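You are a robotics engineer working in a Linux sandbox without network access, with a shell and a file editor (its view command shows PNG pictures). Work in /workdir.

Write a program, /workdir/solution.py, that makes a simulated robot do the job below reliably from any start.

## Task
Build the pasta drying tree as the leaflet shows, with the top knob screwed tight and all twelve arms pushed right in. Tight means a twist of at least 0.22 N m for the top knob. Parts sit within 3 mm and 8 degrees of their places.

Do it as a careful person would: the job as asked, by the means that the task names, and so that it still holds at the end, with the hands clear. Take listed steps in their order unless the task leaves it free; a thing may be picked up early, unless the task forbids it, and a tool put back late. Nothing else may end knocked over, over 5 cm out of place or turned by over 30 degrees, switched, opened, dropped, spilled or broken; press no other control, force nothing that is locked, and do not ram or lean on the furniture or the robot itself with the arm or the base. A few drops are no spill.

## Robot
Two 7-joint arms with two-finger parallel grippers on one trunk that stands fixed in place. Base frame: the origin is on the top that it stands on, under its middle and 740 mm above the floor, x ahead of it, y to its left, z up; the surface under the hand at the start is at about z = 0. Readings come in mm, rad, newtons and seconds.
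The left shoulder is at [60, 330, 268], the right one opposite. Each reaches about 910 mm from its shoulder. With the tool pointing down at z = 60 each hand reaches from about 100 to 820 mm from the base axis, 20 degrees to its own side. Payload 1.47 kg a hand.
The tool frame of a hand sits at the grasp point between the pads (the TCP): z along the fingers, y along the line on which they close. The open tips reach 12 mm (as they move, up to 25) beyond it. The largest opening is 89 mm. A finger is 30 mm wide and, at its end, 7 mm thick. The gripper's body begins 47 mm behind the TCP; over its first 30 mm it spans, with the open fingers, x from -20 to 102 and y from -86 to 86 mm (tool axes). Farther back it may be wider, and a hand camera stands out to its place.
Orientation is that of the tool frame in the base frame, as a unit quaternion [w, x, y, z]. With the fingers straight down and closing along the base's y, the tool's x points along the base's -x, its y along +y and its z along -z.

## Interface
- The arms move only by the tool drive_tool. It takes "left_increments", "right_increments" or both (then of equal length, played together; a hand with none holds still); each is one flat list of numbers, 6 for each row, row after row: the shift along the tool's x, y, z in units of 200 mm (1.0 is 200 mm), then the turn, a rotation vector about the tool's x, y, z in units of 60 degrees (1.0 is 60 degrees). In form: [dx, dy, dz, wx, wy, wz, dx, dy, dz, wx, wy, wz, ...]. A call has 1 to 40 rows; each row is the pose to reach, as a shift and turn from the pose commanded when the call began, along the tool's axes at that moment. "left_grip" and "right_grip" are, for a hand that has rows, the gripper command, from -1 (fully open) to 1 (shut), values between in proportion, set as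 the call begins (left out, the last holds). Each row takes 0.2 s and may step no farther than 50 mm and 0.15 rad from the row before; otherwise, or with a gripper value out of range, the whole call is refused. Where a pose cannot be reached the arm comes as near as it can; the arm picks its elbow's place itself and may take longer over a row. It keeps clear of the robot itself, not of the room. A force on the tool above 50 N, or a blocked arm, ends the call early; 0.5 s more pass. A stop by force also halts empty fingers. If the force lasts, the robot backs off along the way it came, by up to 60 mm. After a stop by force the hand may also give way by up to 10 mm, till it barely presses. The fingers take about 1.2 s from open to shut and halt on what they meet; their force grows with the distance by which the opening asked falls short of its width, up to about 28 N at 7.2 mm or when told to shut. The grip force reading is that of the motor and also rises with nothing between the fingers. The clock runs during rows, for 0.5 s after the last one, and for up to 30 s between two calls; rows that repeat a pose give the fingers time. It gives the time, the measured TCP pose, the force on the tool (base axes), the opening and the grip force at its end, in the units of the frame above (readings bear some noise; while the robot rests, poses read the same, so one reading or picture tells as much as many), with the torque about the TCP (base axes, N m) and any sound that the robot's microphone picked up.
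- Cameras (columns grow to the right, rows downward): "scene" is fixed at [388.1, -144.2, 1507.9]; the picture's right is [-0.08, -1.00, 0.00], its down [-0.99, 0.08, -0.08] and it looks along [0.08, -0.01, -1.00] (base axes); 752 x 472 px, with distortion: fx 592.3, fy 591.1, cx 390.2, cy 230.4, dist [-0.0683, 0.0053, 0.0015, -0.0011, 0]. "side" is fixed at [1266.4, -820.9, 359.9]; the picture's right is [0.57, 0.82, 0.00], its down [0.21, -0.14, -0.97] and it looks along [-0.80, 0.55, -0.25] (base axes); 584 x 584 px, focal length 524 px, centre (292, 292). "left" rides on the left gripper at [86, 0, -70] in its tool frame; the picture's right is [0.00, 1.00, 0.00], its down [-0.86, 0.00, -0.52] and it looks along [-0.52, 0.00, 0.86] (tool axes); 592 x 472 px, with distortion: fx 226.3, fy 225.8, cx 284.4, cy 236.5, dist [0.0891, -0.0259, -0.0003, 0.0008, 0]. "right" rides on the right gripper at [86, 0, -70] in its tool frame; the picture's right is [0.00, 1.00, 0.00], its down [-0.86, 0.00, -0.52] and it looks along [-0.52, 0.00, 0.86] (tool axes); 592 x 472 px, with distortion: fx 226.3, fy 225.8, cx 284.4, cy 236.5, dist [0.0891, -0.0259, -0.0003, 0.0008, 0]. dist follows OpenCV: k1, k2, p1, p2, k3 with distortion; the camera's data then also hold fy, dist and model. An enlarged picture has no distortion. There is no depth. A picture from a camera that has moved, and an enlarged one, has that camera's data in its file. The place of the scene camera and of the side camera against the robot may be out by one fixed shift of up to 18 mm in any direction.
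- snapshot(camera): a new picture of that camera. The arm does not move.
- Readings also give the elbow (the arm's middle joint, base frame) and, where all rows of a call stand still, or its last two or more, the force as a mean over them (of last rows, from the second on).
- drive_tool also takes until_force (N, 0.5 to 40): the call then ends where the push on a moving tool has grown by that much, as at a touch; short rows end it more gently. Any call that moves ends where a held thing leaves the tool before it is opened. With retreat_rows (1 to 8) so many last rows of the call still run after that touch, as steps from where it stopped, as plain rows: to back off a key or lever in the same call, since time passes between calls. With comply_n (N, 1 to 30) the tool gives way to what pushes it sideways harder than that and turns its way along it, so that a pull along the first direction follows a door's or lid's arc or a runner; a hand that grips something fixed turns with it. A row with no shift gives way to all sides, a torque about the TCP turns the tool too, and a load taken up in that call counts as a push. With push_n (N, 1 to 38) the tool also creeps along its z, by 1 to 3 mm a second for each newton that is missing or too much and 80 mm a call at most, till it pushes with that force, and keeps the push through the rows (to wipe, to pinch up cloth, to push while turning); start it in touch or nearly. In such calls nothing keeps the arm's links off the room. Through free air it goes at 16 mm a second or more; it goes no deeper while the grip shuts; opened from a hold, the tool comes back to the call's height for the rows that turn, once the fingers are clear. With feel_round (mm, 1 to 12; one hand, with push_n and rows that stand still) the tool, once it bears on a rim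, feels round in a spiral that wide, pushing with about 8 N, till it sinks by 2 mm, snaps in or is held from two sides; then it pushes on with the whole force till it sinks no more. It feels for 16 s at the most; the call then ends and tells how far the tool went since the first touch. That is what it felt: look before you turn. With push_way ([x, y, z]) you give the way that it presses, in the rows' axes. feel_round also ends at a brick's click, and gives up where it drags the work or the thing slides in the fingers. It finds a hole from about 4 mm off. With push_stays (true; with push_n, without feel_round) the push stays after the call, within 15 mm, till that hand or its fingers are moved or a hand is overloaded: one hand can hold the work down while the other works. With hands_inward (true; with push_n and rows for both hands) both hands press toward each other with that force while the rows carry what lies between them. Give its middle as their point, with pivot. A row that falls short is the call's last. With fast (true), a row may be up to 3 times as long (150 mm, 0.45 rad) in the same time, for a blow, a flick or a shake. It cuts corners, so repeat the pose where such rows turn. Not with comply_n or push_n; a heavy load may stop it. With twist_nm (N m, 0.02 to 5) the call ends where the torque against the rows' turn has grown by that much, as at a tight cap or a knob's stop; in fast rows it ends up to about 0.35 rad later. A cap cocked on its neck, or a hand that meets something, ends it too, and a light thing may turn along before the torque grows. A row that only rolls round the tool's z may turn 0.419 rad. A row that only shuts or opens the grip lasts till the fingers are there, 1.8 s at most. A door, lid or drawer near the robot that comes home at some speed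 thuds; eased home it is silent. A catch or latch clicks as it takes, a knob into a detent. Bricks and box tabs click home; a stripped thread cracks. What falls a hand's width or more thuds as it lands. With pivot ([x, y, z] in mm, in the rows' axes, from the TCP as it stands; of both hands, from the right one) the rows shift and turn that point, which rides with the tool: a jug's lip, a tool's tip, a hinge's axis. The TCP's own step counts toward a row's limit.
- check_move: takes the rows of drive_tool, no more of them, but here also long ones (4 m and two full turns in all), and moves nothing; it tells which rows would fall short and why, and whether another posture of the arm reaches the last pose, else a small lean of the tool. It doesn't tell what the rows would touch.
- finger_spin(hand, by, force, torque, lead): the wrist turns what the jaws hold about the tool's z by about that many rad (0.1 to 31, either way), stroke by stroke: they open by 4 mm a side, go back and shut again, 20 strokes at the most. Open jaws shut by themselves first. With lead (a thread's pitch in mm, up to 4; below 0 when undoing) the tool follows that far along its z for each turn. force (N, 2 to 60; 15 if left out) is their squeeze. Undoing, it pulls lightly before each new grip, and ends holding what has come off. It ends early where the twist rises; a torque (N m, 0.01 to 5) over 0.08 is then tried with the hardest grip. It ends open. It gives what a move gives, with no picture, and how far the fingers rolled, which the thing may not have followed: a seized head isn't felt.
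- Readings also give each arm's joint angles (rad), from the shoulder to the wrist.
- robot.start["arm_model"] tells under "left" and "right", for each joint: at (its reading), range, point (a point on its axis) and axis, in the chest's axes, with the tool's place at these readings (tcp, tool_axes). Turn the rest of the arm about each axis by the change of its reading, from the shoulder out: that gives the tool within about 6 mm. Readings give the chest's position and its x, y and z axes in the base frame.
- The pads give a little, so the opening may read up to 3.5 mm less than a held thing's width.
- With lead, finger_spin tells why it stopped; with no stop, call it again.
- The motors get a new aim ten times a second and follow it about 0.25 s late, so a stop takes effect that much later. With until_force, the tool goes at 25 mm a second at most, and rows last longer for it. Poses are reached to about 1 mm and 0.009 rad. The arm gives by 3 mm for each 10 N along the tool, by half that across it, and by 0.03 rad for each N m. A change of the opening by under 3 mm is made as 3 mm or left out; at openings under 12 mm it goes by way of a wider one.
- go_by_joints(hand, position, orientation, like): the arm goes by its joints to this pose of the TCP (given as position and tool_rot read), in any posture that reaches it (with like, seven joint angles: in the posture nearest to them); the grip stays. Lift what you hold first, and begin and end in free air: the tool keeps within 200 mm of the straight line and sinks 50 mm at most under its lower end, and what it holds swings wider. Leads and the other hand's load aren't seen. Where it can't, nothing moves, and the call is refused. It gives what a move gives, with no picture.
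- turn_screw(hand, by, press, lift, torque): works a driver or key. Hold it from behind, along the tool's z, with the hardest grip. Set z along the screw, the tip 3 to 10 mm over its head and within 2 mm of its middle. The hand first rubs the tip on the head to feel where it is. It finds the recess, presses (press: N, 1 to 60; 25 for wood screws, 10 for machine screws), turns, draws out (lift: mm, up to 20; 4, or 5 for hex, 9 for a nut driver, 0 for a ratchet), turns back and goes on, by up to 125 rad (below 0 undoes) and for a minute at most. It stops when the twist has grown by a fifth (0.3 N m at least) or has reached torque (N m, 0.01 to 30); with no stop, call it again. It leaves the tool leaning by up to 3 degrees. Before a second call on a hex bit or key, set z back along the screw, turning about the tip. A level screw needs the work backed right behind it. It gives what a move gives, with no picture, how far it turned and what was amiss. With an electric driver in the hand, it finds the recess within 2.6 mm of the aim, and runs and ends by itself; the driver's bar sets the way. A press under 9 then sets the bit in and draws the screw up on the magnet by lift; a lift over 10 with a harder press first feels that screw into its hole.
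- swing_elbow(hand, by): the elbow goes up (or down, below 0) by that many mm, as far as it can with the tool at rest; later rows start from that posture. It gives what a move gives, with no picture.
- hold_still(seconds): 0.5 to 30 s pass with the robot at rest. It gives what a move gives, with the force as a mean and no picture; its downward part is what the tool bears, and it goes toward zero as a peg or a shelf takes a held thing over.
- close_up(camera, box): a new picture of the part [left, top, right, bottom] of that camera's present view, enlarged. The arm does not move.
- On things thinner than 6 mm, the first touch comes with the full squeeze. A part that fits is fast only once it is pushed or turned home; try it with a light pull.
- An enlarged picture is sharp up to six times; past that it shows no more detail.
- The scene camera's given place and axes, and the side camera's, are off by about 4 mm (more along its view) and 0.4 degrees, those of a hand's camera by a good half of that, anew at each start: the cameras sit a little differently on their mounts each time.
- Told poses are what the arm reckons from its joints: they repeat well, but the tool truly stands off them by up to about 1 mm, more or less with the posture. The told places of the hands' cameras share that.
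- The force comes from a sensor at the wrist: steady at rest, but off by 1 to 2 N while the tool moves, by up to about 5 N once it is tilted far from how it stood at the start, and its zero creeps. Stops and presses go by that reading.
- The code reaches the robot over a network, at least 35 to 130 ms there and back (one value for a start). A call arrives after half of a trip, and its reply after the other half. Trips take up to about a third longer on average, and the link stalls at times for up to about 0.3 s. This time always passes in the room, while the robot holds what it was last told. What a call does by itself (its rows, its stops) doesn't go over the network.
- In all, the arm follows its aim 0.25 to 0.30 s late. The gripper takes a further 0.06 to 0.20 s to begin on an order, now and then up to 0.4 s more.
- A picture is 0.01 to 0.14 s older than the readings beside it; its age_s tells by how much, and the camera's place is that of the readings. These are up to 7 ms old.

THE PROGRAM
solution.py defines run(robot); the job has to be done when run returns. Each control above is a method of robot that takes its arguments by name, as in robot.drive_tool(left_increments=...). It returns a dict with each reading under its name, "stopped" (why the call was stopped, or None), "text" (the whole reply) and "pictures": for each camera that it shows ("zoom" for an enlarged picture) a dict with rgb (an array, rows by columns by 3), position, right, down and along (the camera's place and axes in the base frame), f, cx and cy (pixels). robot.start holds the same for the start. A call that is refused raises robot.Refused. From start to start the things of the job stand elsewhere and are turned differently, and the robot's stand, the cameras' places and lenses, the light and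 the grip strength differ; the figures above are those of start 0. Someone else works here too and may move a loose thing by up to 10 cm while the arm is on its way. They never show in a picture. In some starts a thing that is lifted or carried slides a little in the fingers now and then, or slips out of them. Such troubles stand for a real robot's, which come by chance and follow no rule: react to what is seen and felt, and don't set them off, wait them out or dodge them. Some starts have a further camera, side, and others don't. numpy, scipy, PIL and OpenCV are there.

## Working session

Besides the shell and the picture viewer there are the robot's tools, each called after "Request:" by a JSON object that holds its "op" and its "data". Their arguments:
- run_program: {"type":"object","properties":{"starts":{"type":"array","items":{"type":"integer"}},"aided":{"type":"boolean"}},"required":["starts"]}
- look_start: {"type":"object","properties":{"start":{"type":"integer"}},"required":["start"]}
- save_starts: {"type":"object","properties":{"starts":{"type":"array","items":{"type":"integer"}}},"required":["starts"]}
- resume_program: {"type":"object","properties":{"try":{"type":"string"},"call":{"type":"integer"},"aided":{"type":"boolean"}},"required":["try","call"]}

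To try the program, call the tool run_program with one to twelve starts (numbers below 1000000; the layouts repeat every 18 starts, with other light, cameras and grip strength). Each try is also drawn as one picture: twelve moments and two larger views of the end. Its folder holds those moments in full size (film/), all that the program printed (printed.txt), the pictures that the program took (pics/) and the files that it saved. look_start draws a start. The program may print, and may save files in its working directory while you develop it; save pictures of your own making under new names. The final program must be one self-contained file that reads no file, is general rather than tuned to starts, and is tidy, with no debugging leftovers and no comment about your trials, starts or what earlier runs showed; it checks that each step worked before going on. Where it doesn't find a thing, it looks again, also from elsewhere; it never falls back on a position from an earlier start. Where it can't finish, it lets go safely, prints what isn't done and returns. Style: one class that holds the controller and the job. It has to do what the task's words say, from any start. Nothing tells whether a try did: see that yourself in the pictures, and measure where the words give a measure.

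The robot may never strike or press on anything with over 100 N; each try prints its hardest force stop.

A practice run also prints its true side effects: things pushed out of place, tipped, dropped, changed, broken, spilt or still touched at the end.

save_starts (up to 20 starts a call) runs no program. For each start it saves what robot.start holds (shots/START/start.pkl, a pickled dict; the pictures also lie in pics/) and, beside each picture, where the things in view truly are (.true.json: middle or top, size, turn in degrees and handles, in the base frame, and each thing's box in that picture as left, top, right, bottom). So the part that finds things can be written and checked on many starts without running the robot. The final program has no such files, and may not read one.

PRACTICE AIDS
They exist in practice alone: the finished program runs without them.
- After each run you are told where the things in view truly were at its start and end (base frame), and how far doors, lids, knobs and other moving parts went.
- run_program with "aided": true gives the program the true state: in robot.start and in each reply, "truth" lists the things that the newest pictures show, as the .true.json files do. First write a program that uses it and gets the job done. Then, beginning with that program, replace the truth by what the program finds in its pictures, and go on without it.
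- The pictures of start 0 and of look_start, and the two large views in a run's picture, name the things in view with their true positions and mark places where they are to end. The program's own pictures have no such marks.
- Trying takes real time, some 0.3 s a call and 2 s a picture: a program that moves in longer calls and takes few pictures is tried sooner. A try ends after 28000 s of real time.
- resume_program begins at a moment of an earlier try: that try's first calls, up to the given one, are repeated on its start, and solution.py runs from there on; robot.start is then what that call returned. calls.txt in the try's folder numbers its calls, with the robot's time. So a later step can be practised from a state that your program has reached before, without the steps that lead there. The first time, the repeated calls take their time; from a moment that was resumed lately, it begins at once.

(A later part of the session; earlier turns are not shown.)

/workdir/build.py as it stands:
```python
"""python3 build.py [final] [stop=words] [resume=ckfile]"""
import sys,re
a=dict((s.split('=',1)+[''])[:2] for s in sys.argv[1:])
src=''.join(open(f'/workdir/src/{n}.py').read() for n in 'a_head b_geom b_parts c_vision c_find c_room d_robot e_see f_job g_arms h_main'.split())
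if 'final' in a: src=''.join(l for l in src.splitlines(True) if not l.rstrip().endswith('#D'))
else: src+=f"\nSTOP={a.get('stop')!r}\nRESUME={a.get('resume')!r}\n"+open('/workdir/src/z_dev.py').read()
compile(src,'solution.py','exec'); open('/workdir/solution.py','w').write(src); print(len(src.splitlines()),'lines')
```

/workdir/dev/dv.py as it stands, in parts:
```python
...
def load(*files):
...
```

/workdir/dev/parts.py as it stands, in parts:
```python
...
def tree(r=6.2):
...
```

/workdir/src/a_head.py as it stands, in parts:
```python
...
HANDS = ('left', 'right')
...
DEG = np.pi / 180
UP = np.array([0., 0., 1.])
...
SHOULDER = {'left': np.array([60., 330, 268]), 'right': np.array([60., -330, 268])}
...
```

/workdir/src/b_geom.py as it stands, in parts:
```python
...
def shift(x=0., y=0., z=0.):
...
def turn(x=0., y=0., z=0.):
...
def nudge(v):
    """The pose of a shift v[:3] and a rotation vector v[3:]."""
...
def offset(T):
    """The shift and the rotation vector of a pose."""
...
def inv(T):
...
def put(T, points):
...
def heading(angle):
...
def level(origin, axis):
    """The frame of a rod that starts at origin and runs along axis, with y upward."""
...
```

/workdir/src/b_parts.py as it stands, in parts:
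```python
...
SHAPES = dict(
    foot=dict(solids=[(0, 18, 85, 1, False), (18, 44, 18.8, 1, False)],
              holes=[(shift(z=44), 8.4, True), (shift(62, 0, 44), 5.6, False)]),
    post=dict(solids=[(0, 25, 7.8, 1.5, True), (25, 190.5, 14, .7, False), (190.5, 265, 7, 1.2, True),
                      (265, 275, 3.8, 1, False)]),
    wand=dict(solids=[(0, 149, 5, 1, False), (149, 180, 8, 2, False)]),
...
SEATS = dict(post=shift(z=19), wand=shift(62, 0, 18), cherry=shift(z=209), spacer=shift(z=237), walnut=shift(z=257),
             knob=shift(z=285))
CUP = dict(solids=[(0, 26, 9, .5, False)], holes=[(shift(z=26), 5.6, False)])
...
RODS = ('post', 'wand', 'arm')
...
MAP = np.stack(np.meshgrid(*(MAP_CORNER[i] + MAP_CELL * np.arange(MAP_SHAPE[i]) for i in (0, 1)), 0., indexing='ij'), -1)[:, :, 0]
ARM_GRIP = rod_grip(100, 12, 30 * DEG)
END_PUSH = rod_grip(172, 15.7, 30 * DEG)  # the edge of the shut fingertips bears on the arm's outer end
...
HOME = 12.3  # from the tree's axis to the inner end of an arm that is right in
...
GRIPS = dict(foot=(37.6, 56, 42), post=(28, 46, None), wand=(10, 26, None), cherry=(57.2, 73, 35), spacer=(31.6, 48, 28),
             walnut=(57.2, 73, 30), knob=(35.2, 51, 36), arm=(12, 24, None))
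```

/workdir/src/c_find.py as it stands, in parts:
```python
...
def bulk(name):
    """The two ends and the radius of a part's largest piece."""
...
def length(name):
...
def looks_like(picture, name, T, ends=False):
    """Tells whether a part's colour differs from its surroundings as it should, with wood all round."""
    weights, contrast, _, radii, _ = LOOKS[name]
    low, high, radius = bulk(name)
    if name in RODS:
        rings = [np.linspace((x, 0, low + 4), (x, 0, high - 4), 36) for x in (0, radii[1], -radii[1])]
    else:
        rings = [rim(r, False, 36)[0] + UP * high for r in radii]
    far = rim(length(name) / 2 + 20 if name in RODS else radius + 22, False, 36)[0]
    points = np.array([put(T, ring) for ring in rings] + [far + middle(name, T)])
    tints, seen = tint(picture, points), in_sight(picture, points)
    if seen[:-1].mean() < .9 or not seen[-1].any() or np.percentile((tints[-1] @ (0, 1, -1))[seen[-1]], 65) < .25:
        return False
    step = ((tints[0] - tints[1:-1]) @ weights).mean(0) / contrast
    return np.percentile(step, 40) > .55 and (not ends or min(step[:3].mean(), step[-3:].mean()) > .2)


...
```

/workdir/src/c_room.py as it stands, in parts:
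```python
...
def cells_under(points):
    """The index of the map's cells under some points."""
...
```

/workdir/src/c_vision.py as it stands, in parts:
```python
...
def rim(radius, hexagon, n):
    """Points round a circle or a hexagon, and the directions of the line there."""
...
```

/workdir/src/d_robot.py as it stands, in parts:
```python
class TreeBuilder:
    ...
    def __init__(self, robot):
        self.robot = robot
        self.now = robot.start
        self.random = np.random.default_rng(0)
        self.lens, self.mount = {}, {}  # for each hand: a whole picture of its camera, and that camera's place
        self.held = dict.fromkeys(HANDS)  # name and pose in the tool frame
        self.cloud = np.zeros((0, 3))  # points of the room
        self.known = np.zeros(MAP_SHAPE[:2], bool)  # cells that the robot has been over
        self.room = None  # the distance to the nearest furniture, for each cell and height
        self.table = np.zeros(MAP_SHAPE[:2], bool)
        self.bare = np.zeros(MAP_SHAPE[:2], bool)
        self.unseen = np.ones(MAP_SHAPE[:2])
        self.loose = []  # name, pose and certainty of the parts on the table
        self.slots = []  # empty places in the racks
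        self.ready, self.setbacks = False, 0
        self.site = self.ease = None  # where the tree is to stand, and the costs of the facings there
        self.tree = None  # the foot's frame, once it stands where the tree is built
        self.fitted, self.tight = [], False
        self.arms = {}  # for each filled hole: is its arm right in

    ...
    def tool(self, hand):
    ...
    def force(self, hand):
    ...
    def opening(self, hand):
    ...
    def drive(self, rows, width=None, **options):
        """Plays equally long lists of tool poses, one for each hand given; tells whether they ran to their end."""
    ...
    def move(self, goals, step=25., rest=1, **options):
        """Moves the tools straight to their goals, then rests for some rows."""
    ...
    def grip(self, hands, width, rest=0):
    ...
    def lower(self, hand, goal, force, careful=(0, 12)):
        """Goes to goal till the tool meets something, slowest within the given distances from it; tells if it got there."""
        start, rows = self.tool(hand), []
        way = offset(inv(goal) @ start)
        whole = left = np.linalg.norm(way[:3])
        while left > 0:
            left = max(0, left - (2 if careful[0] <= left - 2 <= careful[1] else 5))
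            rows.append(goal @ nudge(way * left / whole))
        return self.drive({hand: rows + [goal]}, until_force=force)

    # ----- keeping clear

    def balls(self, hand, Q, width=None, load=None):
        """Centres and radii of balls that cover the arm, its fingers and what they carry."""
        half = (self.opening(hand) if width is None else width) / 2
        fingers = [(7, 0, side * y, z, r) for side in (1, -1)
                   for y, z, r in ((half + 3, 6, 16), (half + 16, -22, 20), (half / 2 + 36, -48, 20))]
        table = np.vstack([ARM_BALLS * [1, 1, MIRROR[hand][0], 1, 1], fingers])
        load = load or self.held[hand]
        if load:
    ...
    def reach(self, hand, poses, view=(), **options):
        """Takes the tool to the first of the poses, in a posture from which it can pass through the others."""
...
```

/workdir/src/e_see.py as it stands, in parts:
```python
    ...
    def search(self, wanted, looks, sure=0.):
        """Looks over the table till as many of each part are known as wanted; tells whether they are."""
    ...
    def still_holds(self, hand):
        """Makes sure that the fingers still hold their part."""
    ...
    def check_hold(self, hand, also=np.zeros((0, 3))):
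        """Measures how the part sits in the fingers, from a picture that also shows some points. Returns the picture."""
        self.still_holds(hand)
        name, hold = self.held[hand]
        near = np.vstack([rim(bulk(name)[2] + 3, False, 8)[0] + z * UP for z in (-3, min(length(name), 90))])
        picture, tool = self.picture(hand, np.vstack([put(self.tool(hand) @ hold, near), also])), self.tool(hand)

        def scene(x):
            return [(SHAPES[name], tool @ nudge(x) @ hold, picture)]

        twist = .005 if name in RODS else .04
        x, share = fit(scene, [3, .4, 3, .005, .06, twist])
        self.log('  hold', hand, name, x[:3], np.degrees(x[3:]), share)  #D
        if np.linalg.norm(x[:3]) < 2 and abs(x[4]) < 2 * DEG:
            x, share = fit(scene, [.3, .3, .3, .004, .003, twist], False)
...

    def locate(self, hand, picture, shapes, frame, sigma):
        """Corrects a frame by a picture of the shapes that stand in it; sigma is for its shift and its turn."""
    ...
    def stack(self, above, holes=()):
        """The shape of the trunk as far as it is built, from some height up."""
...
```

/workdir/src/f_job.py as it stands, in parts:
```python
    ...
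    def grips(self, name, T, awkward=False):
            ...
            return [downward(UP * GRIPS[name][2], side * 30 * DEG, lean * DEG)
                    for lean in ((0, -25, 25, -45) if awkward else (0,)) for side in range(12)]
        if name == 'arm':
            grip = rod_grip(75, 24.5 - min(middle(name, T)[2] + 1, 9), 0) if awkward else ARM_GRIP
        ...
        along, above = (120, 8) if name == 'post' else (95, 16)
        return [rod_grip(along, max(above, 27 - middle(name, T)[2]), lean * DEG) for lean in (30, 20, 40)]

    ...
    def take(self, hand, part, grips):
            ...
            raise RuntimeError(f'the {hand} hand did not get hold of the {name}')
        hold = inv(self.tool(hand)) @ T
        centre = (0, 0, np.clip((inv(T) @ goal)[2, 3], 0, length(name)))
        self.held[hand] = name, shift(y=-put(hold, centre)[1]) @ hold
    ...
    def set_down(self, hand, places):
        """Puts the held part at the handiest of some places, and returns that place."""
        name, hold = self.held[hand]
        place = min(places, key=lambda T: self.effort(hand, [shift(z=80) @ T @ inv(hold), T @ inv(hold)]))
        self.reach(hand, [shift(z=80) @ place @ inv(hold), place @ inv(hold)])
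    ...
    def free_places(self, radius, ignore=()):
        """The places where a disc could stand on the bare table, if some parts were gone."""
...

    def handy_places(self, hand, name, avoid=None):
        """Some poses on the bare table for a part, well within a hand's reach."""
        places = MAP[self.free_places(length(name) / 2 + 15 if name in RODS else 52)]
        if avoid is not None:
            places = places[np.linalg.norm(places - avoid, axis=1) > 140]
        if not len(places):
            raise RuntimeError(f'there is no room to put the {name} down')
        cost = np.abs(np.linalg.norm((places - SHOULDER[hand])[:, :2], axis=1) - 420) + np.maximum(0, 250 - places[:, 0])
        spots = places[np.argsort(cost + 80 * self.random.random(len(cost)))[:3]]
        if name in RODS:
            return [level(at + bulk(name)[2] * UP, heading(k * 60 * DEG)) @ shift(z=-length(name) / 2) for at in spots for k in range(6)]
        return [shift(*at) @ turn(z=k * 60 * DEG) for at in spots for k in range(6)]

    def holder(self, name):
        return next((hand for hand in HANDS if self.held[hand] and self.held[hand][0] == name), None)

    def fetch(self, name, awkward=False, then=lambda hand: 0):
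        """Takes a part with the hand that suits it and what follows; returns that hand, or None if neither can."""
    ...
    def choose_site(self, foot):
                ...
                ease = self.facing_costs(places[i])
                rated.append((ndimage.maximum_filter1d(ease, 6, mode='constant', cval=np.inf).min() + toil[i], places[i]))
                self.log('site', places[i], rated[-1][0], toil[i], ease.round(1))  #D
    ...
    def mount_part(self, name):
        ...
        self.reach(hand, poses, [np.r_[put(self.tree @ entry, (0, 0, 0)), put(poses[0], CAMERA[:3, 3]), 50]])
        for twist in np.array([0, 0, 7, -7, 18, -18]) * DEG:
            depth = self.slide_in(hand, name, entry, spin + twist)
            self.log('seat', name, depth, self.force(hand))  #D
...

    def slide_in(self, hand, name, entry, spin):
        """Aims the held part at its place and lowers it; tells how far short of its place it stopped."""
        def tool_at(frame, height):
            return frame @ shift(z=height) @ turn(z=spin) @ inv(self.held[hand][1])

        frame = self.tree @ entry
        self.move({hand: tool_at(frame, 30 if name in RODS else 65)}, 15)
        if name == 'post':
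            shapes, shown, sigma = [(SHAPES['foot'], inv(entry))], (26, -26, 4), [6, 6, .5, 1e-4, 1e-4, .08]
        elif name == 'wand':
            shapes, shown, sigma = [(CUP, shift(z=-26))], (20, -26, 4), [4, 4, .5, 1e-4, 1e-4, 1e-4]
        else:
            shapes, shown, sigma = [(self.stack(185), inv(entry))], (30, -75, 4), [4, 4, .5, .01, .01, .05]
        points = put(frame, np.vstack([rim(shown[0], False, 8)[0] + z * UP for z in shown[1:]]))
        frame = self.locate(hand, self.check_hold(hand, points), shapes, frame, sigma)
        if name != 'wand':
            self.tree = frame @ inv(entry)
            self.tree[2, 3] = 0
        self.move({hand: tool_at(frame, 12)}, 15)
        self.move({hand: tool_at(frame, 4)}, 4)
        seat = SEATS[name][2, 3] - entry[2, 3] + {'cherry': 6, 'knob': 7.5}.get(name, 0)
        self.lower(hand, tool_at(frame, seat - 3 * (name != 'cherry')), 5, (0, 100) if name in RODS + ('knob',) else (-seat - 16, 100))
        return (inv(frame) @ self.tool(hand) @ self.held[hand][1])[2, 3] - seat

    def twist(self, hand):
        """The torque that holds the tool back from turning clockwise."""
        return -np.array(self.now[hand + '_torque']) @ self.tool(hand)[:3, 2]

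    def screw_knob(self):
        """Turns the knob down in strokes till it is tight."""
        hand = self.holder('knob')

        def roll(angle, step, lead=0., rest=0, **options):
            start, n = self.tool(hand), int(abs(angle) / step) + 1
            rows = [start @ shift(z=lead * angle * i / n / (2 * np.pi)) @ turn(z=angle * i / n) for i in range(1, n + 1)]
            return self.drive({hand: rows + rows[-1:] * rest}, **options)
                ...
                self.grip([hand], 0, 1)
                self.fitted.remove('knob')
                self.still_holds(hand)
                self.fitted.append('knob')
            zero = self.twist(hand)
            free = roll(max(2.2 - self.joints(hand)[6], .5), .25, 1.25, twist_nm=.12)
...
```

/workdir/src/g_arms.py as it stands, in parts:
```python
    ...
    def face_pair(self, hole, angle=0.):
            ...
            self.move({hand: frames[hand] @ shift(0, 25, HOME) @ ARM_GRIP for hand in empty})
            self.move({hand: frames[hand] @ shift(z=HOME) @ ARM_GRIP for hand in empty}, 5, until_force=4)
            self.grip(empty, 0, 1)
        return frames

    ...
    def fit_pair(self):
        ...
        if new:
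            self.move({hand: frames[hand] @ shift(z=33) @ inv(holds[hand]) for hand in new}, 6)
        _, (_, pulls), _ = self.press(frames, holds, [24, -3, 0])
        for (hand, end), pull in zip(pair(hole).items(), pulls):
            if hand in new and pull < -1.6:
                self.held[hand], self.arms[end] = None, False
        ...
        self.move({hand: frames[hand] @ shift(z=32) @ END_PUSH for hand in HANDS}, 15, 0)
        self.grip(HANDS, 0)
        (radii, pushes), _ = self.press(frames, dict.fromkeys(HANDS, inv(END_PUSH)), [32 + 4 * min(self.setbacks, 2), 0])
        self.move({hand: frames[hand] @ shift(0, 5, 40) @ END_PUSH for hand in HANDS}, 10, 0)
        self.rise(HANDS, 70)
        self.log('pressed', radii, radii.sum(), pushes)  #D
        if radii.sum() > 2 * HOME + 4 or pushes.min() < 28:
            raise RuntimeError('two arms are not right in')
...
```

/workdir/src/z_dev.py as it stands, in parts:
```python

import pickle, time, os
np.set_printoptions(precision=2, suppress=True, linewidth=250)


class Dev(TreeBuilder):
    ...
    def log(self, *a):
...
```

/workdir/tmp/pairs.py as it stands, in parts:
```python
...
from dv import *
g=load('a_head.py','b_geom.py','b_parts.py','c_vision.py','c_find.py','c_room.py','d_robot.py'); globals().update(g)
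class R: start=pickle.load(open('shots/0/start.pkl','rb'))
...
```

View /workdir/runs/014_start12/film.png

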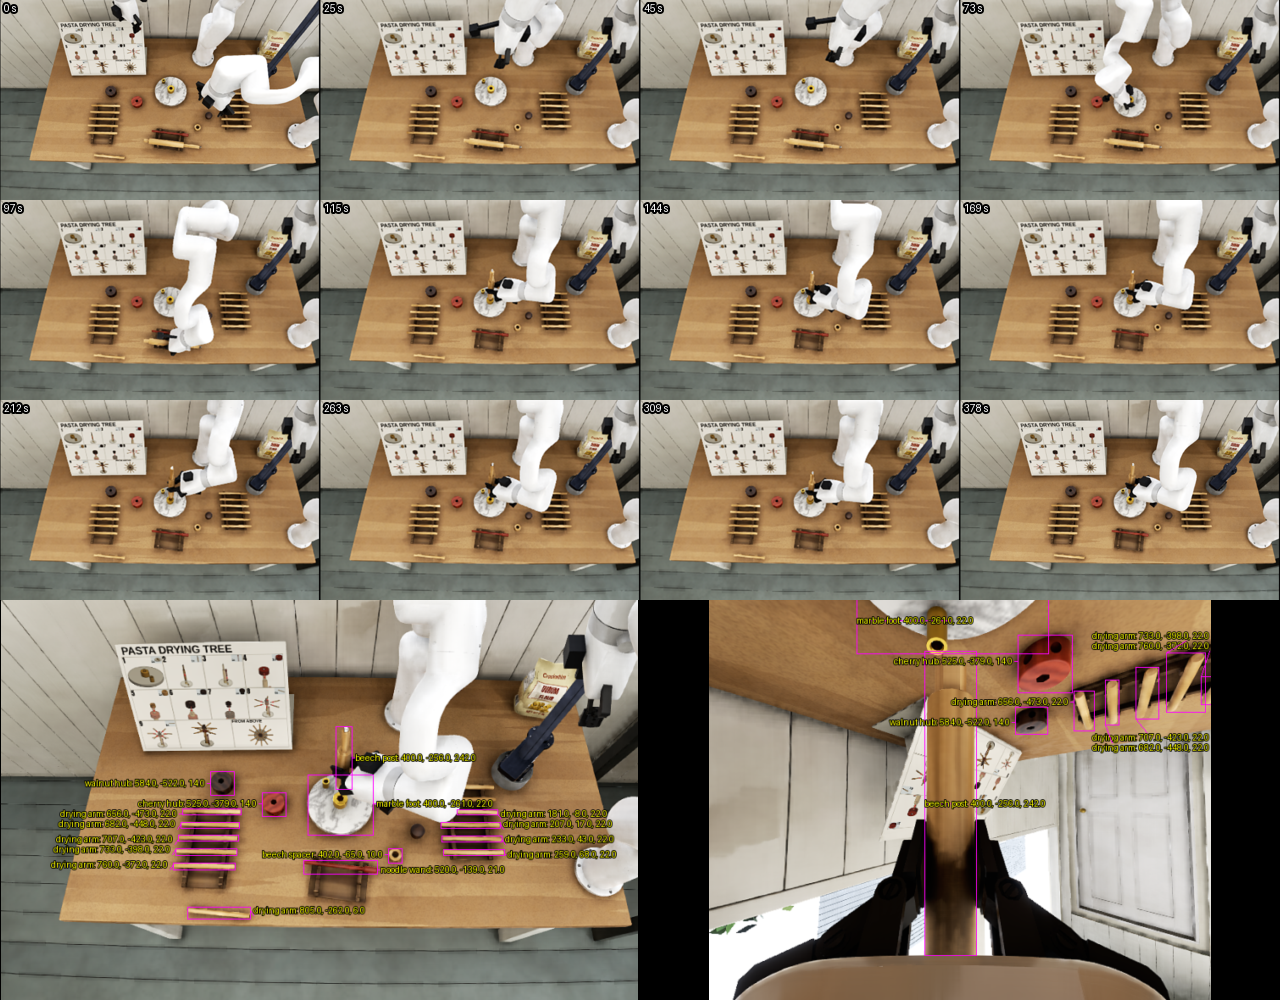

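```bash
cd /workdir && ls runs/014_start12/*.jpg | head -30 | xargs -n1 basename | tr '\n' ' '; cat tmp/mont.py; R=runs/014_start12; python3 tmp/mont.py tmp/a.png 3 1 $R/fit0031* $R/fit0064* $R/fit0074* $R/fit0106*; python3 -c "
import cv2;print(cv2.imread('/workdir/tmp/a.png').shape)"
```

```text
fit0031_1.jpg fit0042_2.jpg fit0053_3.jpg fit0064_4.jpg fit0074_5.jpg fit0074_6.jpg fit0079_7.jpg fit0079_8.jpg fit0084_0.jpg fit0084_9.jpg fit0089_1.jpg fit0089_2.jpg fit0094_3.jpg fit0094_4.jpg fit0099_5.jpg fit0099_6.jpg fit0106_7.jpg fit0106_8.jpg fit0111_0.jpg fit0111_9.jpg fit0116_1.jpg fit0116_2.jpg fit0121_3.jpg fit0121_4.jpg fit0126_5.jpg fit0126_6.jpg fit0131_7.jpg fit0131_8.jpg fit0138_0.jpg fit0138_9.jpg #!/usr/bin/env python3
"""mont.py out cols [scale] files..."""
import sys, cv2, numpy as np, os
out=sys.argv[1]; cols=int(sys.argv[2]); sc=float(sys.argv[3]); fs=sys.argv[4:]
ims=[cv2.imread(f) for f in fs]
ims=[cv2.resize(i,None,fx=sc,fy=sc,interpolation=cv2.INTER_AREA if sc<1 else cv2.INTER_CUBIC) for i in ims]
H=max(i.shape[0] for i in ims); W=max(i.shape[1] for i in ims)
rows=(len(ims)+cols-1)//cols
o=np.zeros((H*rows,W*cols,3),np.uint8)
for k,im in enumerate(ims):
    cv2.putText(im,os.path.basename(fs[k])[:-4],(4,14),0,0.45,(0,255,255),1)
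    o[k//cols*H:k//cols*H+im.shape[0],k%cols*W:k%cols*W+im.shape[1]]=im
cv2.imwrite(out,o)
(952, 1776, 3)
```

View /workdir/tmp/a.png

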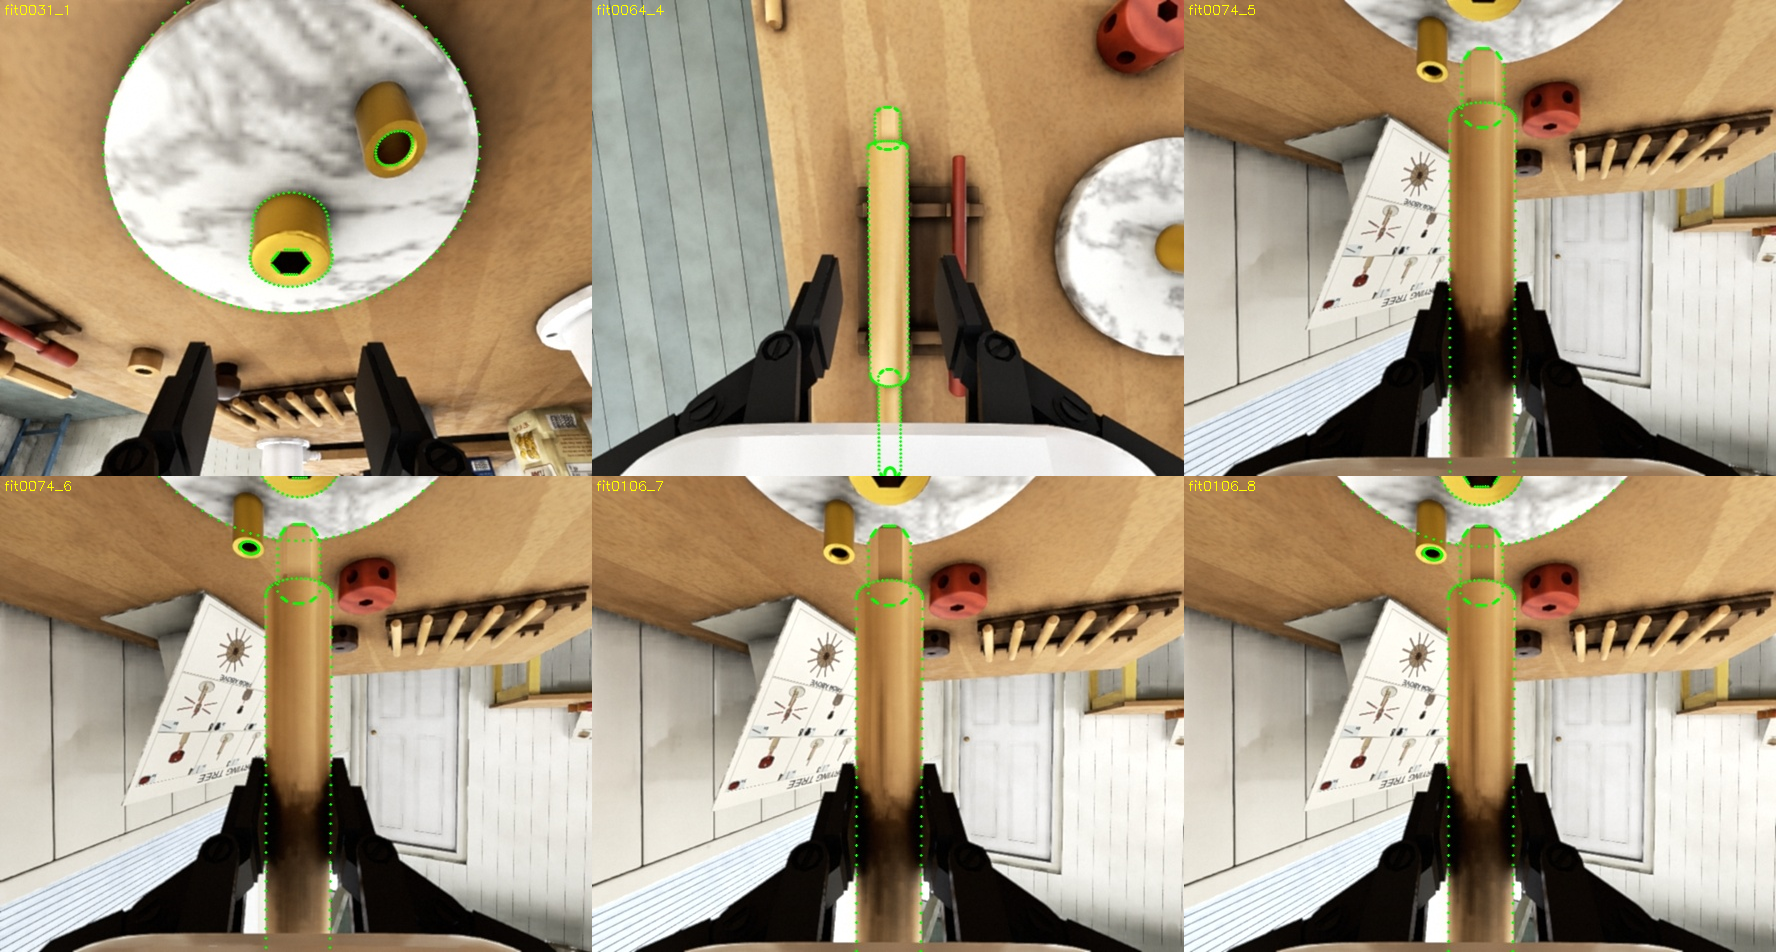

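```bash
cd /workdir && grep -e 'seat post' runs/014_start12/printed.txt | awk '{printf "%s ", $5} NR%6==0 {print ""}'; grep -e 'hold right' runs/014_start12/printed.txt | cut -c1-100 | sed -n 1,42p | awk 'NR%2==1'; python3 - <<'E'
import sys; sys.path.insert(0,'/workdir/dev')
from dv import *
for f in sorted(glob.glob('/workdir/runs/014_start12/ck*.pkl'))[-7:]:
    D=pickle.load(open(f,'rb')); print(f[-10:],D['held']['right'] and np.linalg.inv(D['held']['right'][1])[:3].ravel(), D['tree'][:3,3], D['bare'].sum(), D['table'].sum())
B=D['bare']; cv2.imwrite('/workdir/tmp/a.png',cv2.resize(np.uint8(np.dstack([B*255,D['table']*120,(D['room'][:,:,10]==0)*200]))[::-1,::-1],None,fx=4,fy=4,interpolation=0))
E
```

```text
8.58 3.52 22.15 22.16 24.09 24.23 
21.29 16.76 21.16 24.72 24.39 24.36 
18.75 16.94 21.34 21.72 22.07 22.46 
24.4 24.38 22.63 21.73 22.09 22.8 
18.49 20.88 21.28 21.74 22.32 22.66 
22.03 20.19 21.07 22.02 23.15 22.68 
22.78 20.08 21.37 23.78 22.16 24.7 
74 106   hold right post [0.17 0.17 1.22] [-0.03 -0.33  0.03] [0.86]
84 121   hold right post [0.83 0.06 0.23] [-0.02 -0.7   0.02] [0.9]
94 133   hold right post [ 0.34  0.06 -0.83] [ 0.01 -0.4  -0.03] [0.91]
106 148   hold right post [ 0.05  0.1  -0.68] [-0.05 -0.08  0.07] [0.92]
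116 161   hold right post [ 0.84  0.28 -1.39] [-0.   -1.15 -0.04] [0.91]
126 173   hold right post [ 1.35  0.11 -0.86] [ 0.   -1.16 -0.02] [0.77]
138 187   hold right post [ 1.21 -0.1   0.07] [-0.07 -0.84  0.14] [0.8]
148 199   hold right post [ 1.53  0.19 -1.45] [-0.01 -1.76 -0.02] [0.87]
158 212   hold right post [0.44 0.04 0.89] [-0.   -0.34  0.01] [0.81]
170 227   hold right post [ 0.32 -0.02  0.32] [-0.01 -0.35  0.02] [0.78]
180 238   hold right post [ 0.45  0.26 -0.84] [ 0.01 -0.37 -0.05] [0.88]
190 250   hold right post [0.54 0.02 0.37] [-0.03 -0.43  0.05] [0.87]
202 265   hold right post [0.46 0.06 0.1 ] [-0.02 -0.41  0.03] [0.89]
212 277   hold right post [ 0.42  0.1  -0.73] [-0.03 -0.54  0.05] [0.85]
222 289   hold right post [ 0.76 -0.02  0.33] [ 0.   -0.57  0.01] [0.88]
234 304   hold right post [ 0.79 -0.09  0.58] [-0.03 -0.62  0.06] [0.83]
244 316   hold right post [ 0.86  0.16 -0.43] [-0.01 -0.87 -0.  ] [0.88]
254 328   hold right post [ 0.91 -0.07  0.21] [-0.01 -0.72  0.04] [0.86]
266 343   hold right post [ 0.79 -0.02  0.4 ] [-0.01 -0.61  0.02] [0.87]
276 355   hold right post [ 1.    0.   -0.16] [-0.04 -0.93  0.07] [0.87]
286 366   hold right post [ 1.25  0.12 -0.15] [-0.01 -1.08  0.01] [0.88]
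ck0059.pkl None [ 400.89 -261.94    0.  ] 7134 9783
ck0103.pkl [ -0.     1.    -0.    -0.15   0.5   -0.    -0.87  10.51  -0.87  -0.    -0.5  120.96] [ 400.85 -259.23    0.  ] 7134 9783
ck0135.pkl [ -0.     1.    -0.    -0.11   0.51   0.    -0.86  10.87  -0.86  -0.    -0.51 120.59] [ 401.26 -259.43    0.  ] 7134 9783
ck0167.pkl [ -0.     1.    -0.    -0.12   0.54   0.    -0.84   9.11  -0.84  -0.    -0.54 120.87] [ 400.41 -259.6     0.  ] 7134 9783
ck0199.pkl [ -0.     1.    -0.    -0.11   0.54   0.    -0.84   9.3   -0.84  -0.    -0.54 120.8 ] [ 400.6  -259.81    0.  ] 7134 9783
ck0231.pkl [ -0.     1.    -0.    -0.13   0.54   0.    -0.84   9.48  -0.84  -0.    -0.54 120.76] [ 400.81 -259.57    0.  ] 7134 9783
ck0263.pkl [ -0.     1.    -0.    -0.07   0.54   0.    -0.84   9.67  -0.84  -0.    -0.54 120.73] [ 400.8  -259.24    0.  ] 7134 9783
```

View /workdir/tmp/a.png

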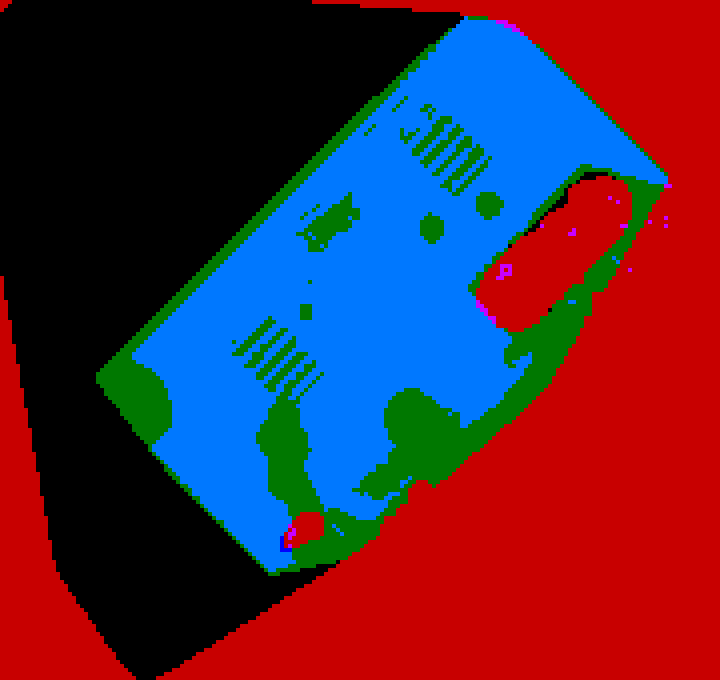

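```bash
cd /workdir && cat > tmp/ed.py <<'E'
def sub(f,a,b):
    f='/workdir/src/'+f; s=open(f).read(); assert s.count(a)==1,(f,s.count(a),a); open(f,'w').write(s.replace(a,b))
def method(f,name,new):
    """replaces a def (method or function) by new text"""
    import re
    f='/workdir/src/'+f; s=open(f).read()
    m=re.search(r'^( *)def '+name+r'\(',s,re.M); assert m,name
    e=re.compile(r'\n\n+(?='+(' {0,%d}'%len(m[1]))+r'\S)').search(s,m.end())
    end=e.start()+1 if e else len(s)
    new=new.strip('\n')
    if new: s=s[:m.start()]+new+'\n'+s[end:]
    else: s=s[:m.start()-1]+s[end:]
    open(f,'w').write(s)
E
python3 - <<'E'
import sys; sys.path.insert(0,'/workdir/tmp')
from ed import *
method('g_arms.py','press','')
sub('d_robot.py',"    # ----- keeping clear\n",'''    def tare(self, hands):
        self.grip(hands, None, 2)
        self.zero.update({hand: self.force(hand) for hand in hands})

    def press(self, frames, holds, force, floor=-np.inf):
        """Feeds parts into holes in short steps, giving way sideways, till they push with a force; below 0 it pulls.

        Each hand's frame has z out of its hole, and its hold is the part's pose in the tool frame. Two hands are
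        kept in balance. It also ends where the sum of the parts' z sinks to floor. Returns these z and the pushes."""
        hands = list(frames)
        for step in range(40):
            errors = np.array([offset(inv(frames[hand]) @ self.tool(hand) @ holds[hand]) for hand in hands])
            felt = np.array([(self.force(hand) - self.zero[hand]) @ frames[hand][:3, :3] for hand in hands])
            heights, pushes = errors[:, 2], felt[:, 2]
            self.log('   ', force, errors[:, :3].ravel().round(1), np.degrees(errors[:, 3:]).ravel().round(1), felt.ravel().round(1))  #D
            if step == 0:
                first = heights
            if force > 0:
                there = pushes.min() > force - 1 or heights.sum() < floor or np.abs(felt[:, :2]).max() > 12
            else:
                there = pushes.max() < force + 1 or (heights - first).max() > 16
            if there or (step and self.now['stopped']):
                break
            advance = np.clip(.55 * (np.clip(force, pushes.max() - 7, pushes.min() + 4) - pushes), -4, 2.2)
            if force > 0 and pushes.max() < 2:
                advance[heights < heights.max() - 8] = 0
                advance /= 5 if np.abs(errors[:, :2]).max() > 1.2 and step % 3 < 2 else 1
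            slack = np.sign(felt[:, :2]) * np.maximum(np.abs(felt[:, :2]) - .6, 0) * (pushes < 8)[:, None]
            rows = {}
            for hand, error, aside, ahead in zip(hands, errors, .25 * slack, advance):
                goal = nudge(np.r_[.4 * error[:2] + aside, error[2] - ahead, .4 * error[3:]])
                rows[hand] = [frames[hand] @ goal @ inv(holds[hand])] * 2
                frames[hand] = frames[hand] @ shift(*aside)
            self.drive(rows)
        return heights, pushes

    # ----- keeping clear
''')
sub('d_robot.py',"        self.cloud = np.zeros","        self.source = {}  # where each hand took its part\n        self.zero = {}  # each hand's force reading in free air\n        self.cloud = np.zeros")
sub('g_arms.py',"        _, (_, pulls), _ = self.press(frames, holds, [24, -3, 0])\n","""        self.tare(new)
        self.press(frames, holds, 24, 2 * HOME - 8)
        pulls = self.press(frames, holds, -3)[1]
""")
sub('g_arms.py',"""        if new:
            self.move({hand: frames[hand] @ shift(z=33) @ inv(holds[hand]) for hand in new}, 6)
        self.tare(new)
""","""        if new:
            self.move({hand: frames[hand] @ shift(z=33) @ inv(holds[hand]) for hand in new}, 6)
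            self.tare(new)
""")
sub('g_arms.py',"            self.move({hand: frames[hand] @ shift(z=HOME) @ ARM_GRIP for hand in empty}, 5, until_force=4)\n","            self.move({hand: frames[hand] @ shift(z=HOME) @ ARM_GRIP for hand in empty}, 5, until_force=4)\n            self.tare(empty)\n")
sub('g_arms.py',"""        self.grip(HANDS, 0)
        (radii, pushes), _ = self.press(frames, dict.fromkeys(HANDS, inv(END_PUSH)), [32 + 4 * min(self.setbacks, 2), 0])
""","""        self.grip(HANDS, 0)
        self.tare(HANDS)
        holds = dict.fromkeys(HANDS, inv(END_PUSH))
        radii, pushes = self.press(frames, holds, 32 + 4 * min(self.setbacks, 2), 2 * HOME - 8)
        self.press(frames, holds, 0)
""")
method('f_job.py','slide_in','''
    def slide_in(self, hand, name, entry, spin):
        """Aims the held part at its place and lowers it; tells how far short of its place it stopped."""
        def tool_at(height):
            return frame @ shift(z=height) @ turn(z=spin) @ inv(self.held[hand][1])

        frame = self.tree @ entry
        self.move({hand: tool_at(14 if name in RODS else 65)}, 15)
        if name == 'post':
            shapes, shown, sigma = [(SHAPES['foot'], inv(entry))], (26, -26, 4), [6, 6, .5, 1e-4, 1e-4, .08]
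        elif name == 'wand':
            shapes, shown, sigma = [(CUP, shift(z=-26))], (20, -26, 4), [4, 4, .5, 1e-4, 1e-4, 1e-4]
        else:
            shapes, shown, sigma = [(self.stack(185), inv(entry))], (30, -75, 4), [4, 4, .5, .01, .01, .05]
        points = put(frame, np.vstack([rim(shown[0], False, 8)[0] + z * UP for z in shown[1:]]))
        frame = self.locate(hand, self.check_hold(hand, points), shapes, frame, sigma)
        if name != 'wand':
            self.tree = frame @ inv(entry)
            self.tree[2, 3] = 0
        self.move({hand: tool_at(12)}, 15, 0)
        self.move({hand: tool_at(4)}, 4)
        self.tare([hand])
        seat = SEATS[name][2, 3] - entry[2, 3] + {'cherry': 6, 'knob': 7.5}.get(name, 0)
        hold, frames = self.held[hand][1], {hand: frame @ turn(z=spin)}
        for _ in range(5):
            careful = (0, 100) if name in RODS + ('knob',) else (-seat - 16, 100)
            self.lower(hand, frames[hand] @ shift(z=seat - 2 * (name != 'cherry')) @ inv(hold), 5, careful)
            before = height = (inv(frame) @ self.tool(hand) @ hold)[2, 3]
            if height > seat + 1.5:
                height = self.press(frames, {hand: hold}, 13, max(seat, height - 8))[0][0]
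                self.press(frames, {hand: hold}, 0)
            if height < seat + 1.5 or height > before - 3:
                break
        return height - seat
''')
sub('f_job.py',"for lean in (30, 20, 40)]","for lean in (40, 30, 50)]")
sub('f_job.py',"if awkward else (0,)) for side in range(12)]","if awkward else (0,)) for side in range(12)\n                    if name != 'foot' or side % 6 in (0, 1, 5)]")
sub('f_job.py',"for twist in np.array([0, 0, 7, -7, 18, -18]) * DEG:","for twist in np.array([0, 0] + [(10, -10), (20, -20), (30, 0)][self.setbacks % 3] * np.ones(1, int)) * DEG:" if 0 else "for twist in np.array([0, 0, 10, -10] if self.setbacks % 2 == 0 else [0, 20, -20, 30]) * DEG:")
sub('f_job.py',"""                self.fitted.remove('knob')
                self.still_holds(hand)
                self.fitted.append('knob')
""","""                if abs(self.opening(hand) - GRIPS['knob'][0]) > 4:
                    self.fitted.remove('knob')
                self.still_holds(hand)
""")
sub('f_job.py',"ndimage.maximum_filter1d(ease, 6,","ndimage.maximum_filter1d(ndimage.median_filter(ease, 3), 6,")
sub('f_job.py',"        hold = inv(self.tool(hand)) @ T\n","        hold, self.source[hand] = inv(self.tool(hand)) @ T, T\n")
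method('f_job.py','handy_places','''
    def handy_places(self, hand, name, avoid=None):
        """Some poses on the bare table for a part, well within a hand's reach."""
        free = self.free_places(38 if name in RODS else 52)
        if avoid is not None:
            free &= np.linalg.norm(MAP - avoid, axis=2) > 140
        spots, places = MAP[free], []
        cost = np.abs(np.linalg.norm((spots - SHOULDER[hand])[:, :2], axis=1) - 420) + np.maximum(0, 250 - spots[:, 0])
        for at in spots[np.argsort(cost + 80 * self.random.random(len(cost)))]:
            for angle in np.arange(6) * 60 * DEG + self.random.random():
                T = (level(at + bulk(name)[2] * UP, heading(angle)) @ shift(z=-length(name) / 2) if name in RODS
                     else shift(*at) @ turn(z=angle))
                places += [T] * bool(free[cells_under(put(T, np.linspace(0, length(name), 9)[:, None] * UP))].all())
            if len(places) >= 18:
                break
        return places
''')
sub('f_job.py',"""        \"\"\"Puts the held part at the handiest of some places, and returns that place.\"\"\"
        name, hold = self.held[hand]
        place = min(places, key=""","""        \"\"\"Puts the held part at the handiest of some places, else back where it was; returns the place.\"\"\"
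        name, hold = self.held[hand]
        place = min([self.source[hand]] * (not places) + places, key=""")
sub('e_see.py',"for z in (-3, min(length(name), 90))])","for z in (-3, min(length(name), 40))])")
sub('c_find.py',"""    if seen[:-1].mean() < .9 or not seen[-1].any() or np.percentile((tints[-1] @ (0, 1, -1))[seen[-1]], 65) < .25:
        return False
    step = ((tints[0] - tints[1:-1]) @ weights).mean(0) / contrast
""","""    shown = seen[:-1].all(0)
    if shown.mean() < .4 or not seen[-1].any() or np.percentile((tints[-1] @ (0, 1, -1))[seen[-1]], 65) < .25:
        return False
    step = ((tints[0] - tints[1:-1]) @ weights).mean(0)[shown] / contrast
""")
sub('z_dev.py',"import pickle, time, os\n","import pickle, time, os\nnp.set_printoptions(legacy='1.25')\n")
E
python3 build.py stop='push in'
```

```text
1735 lines
```

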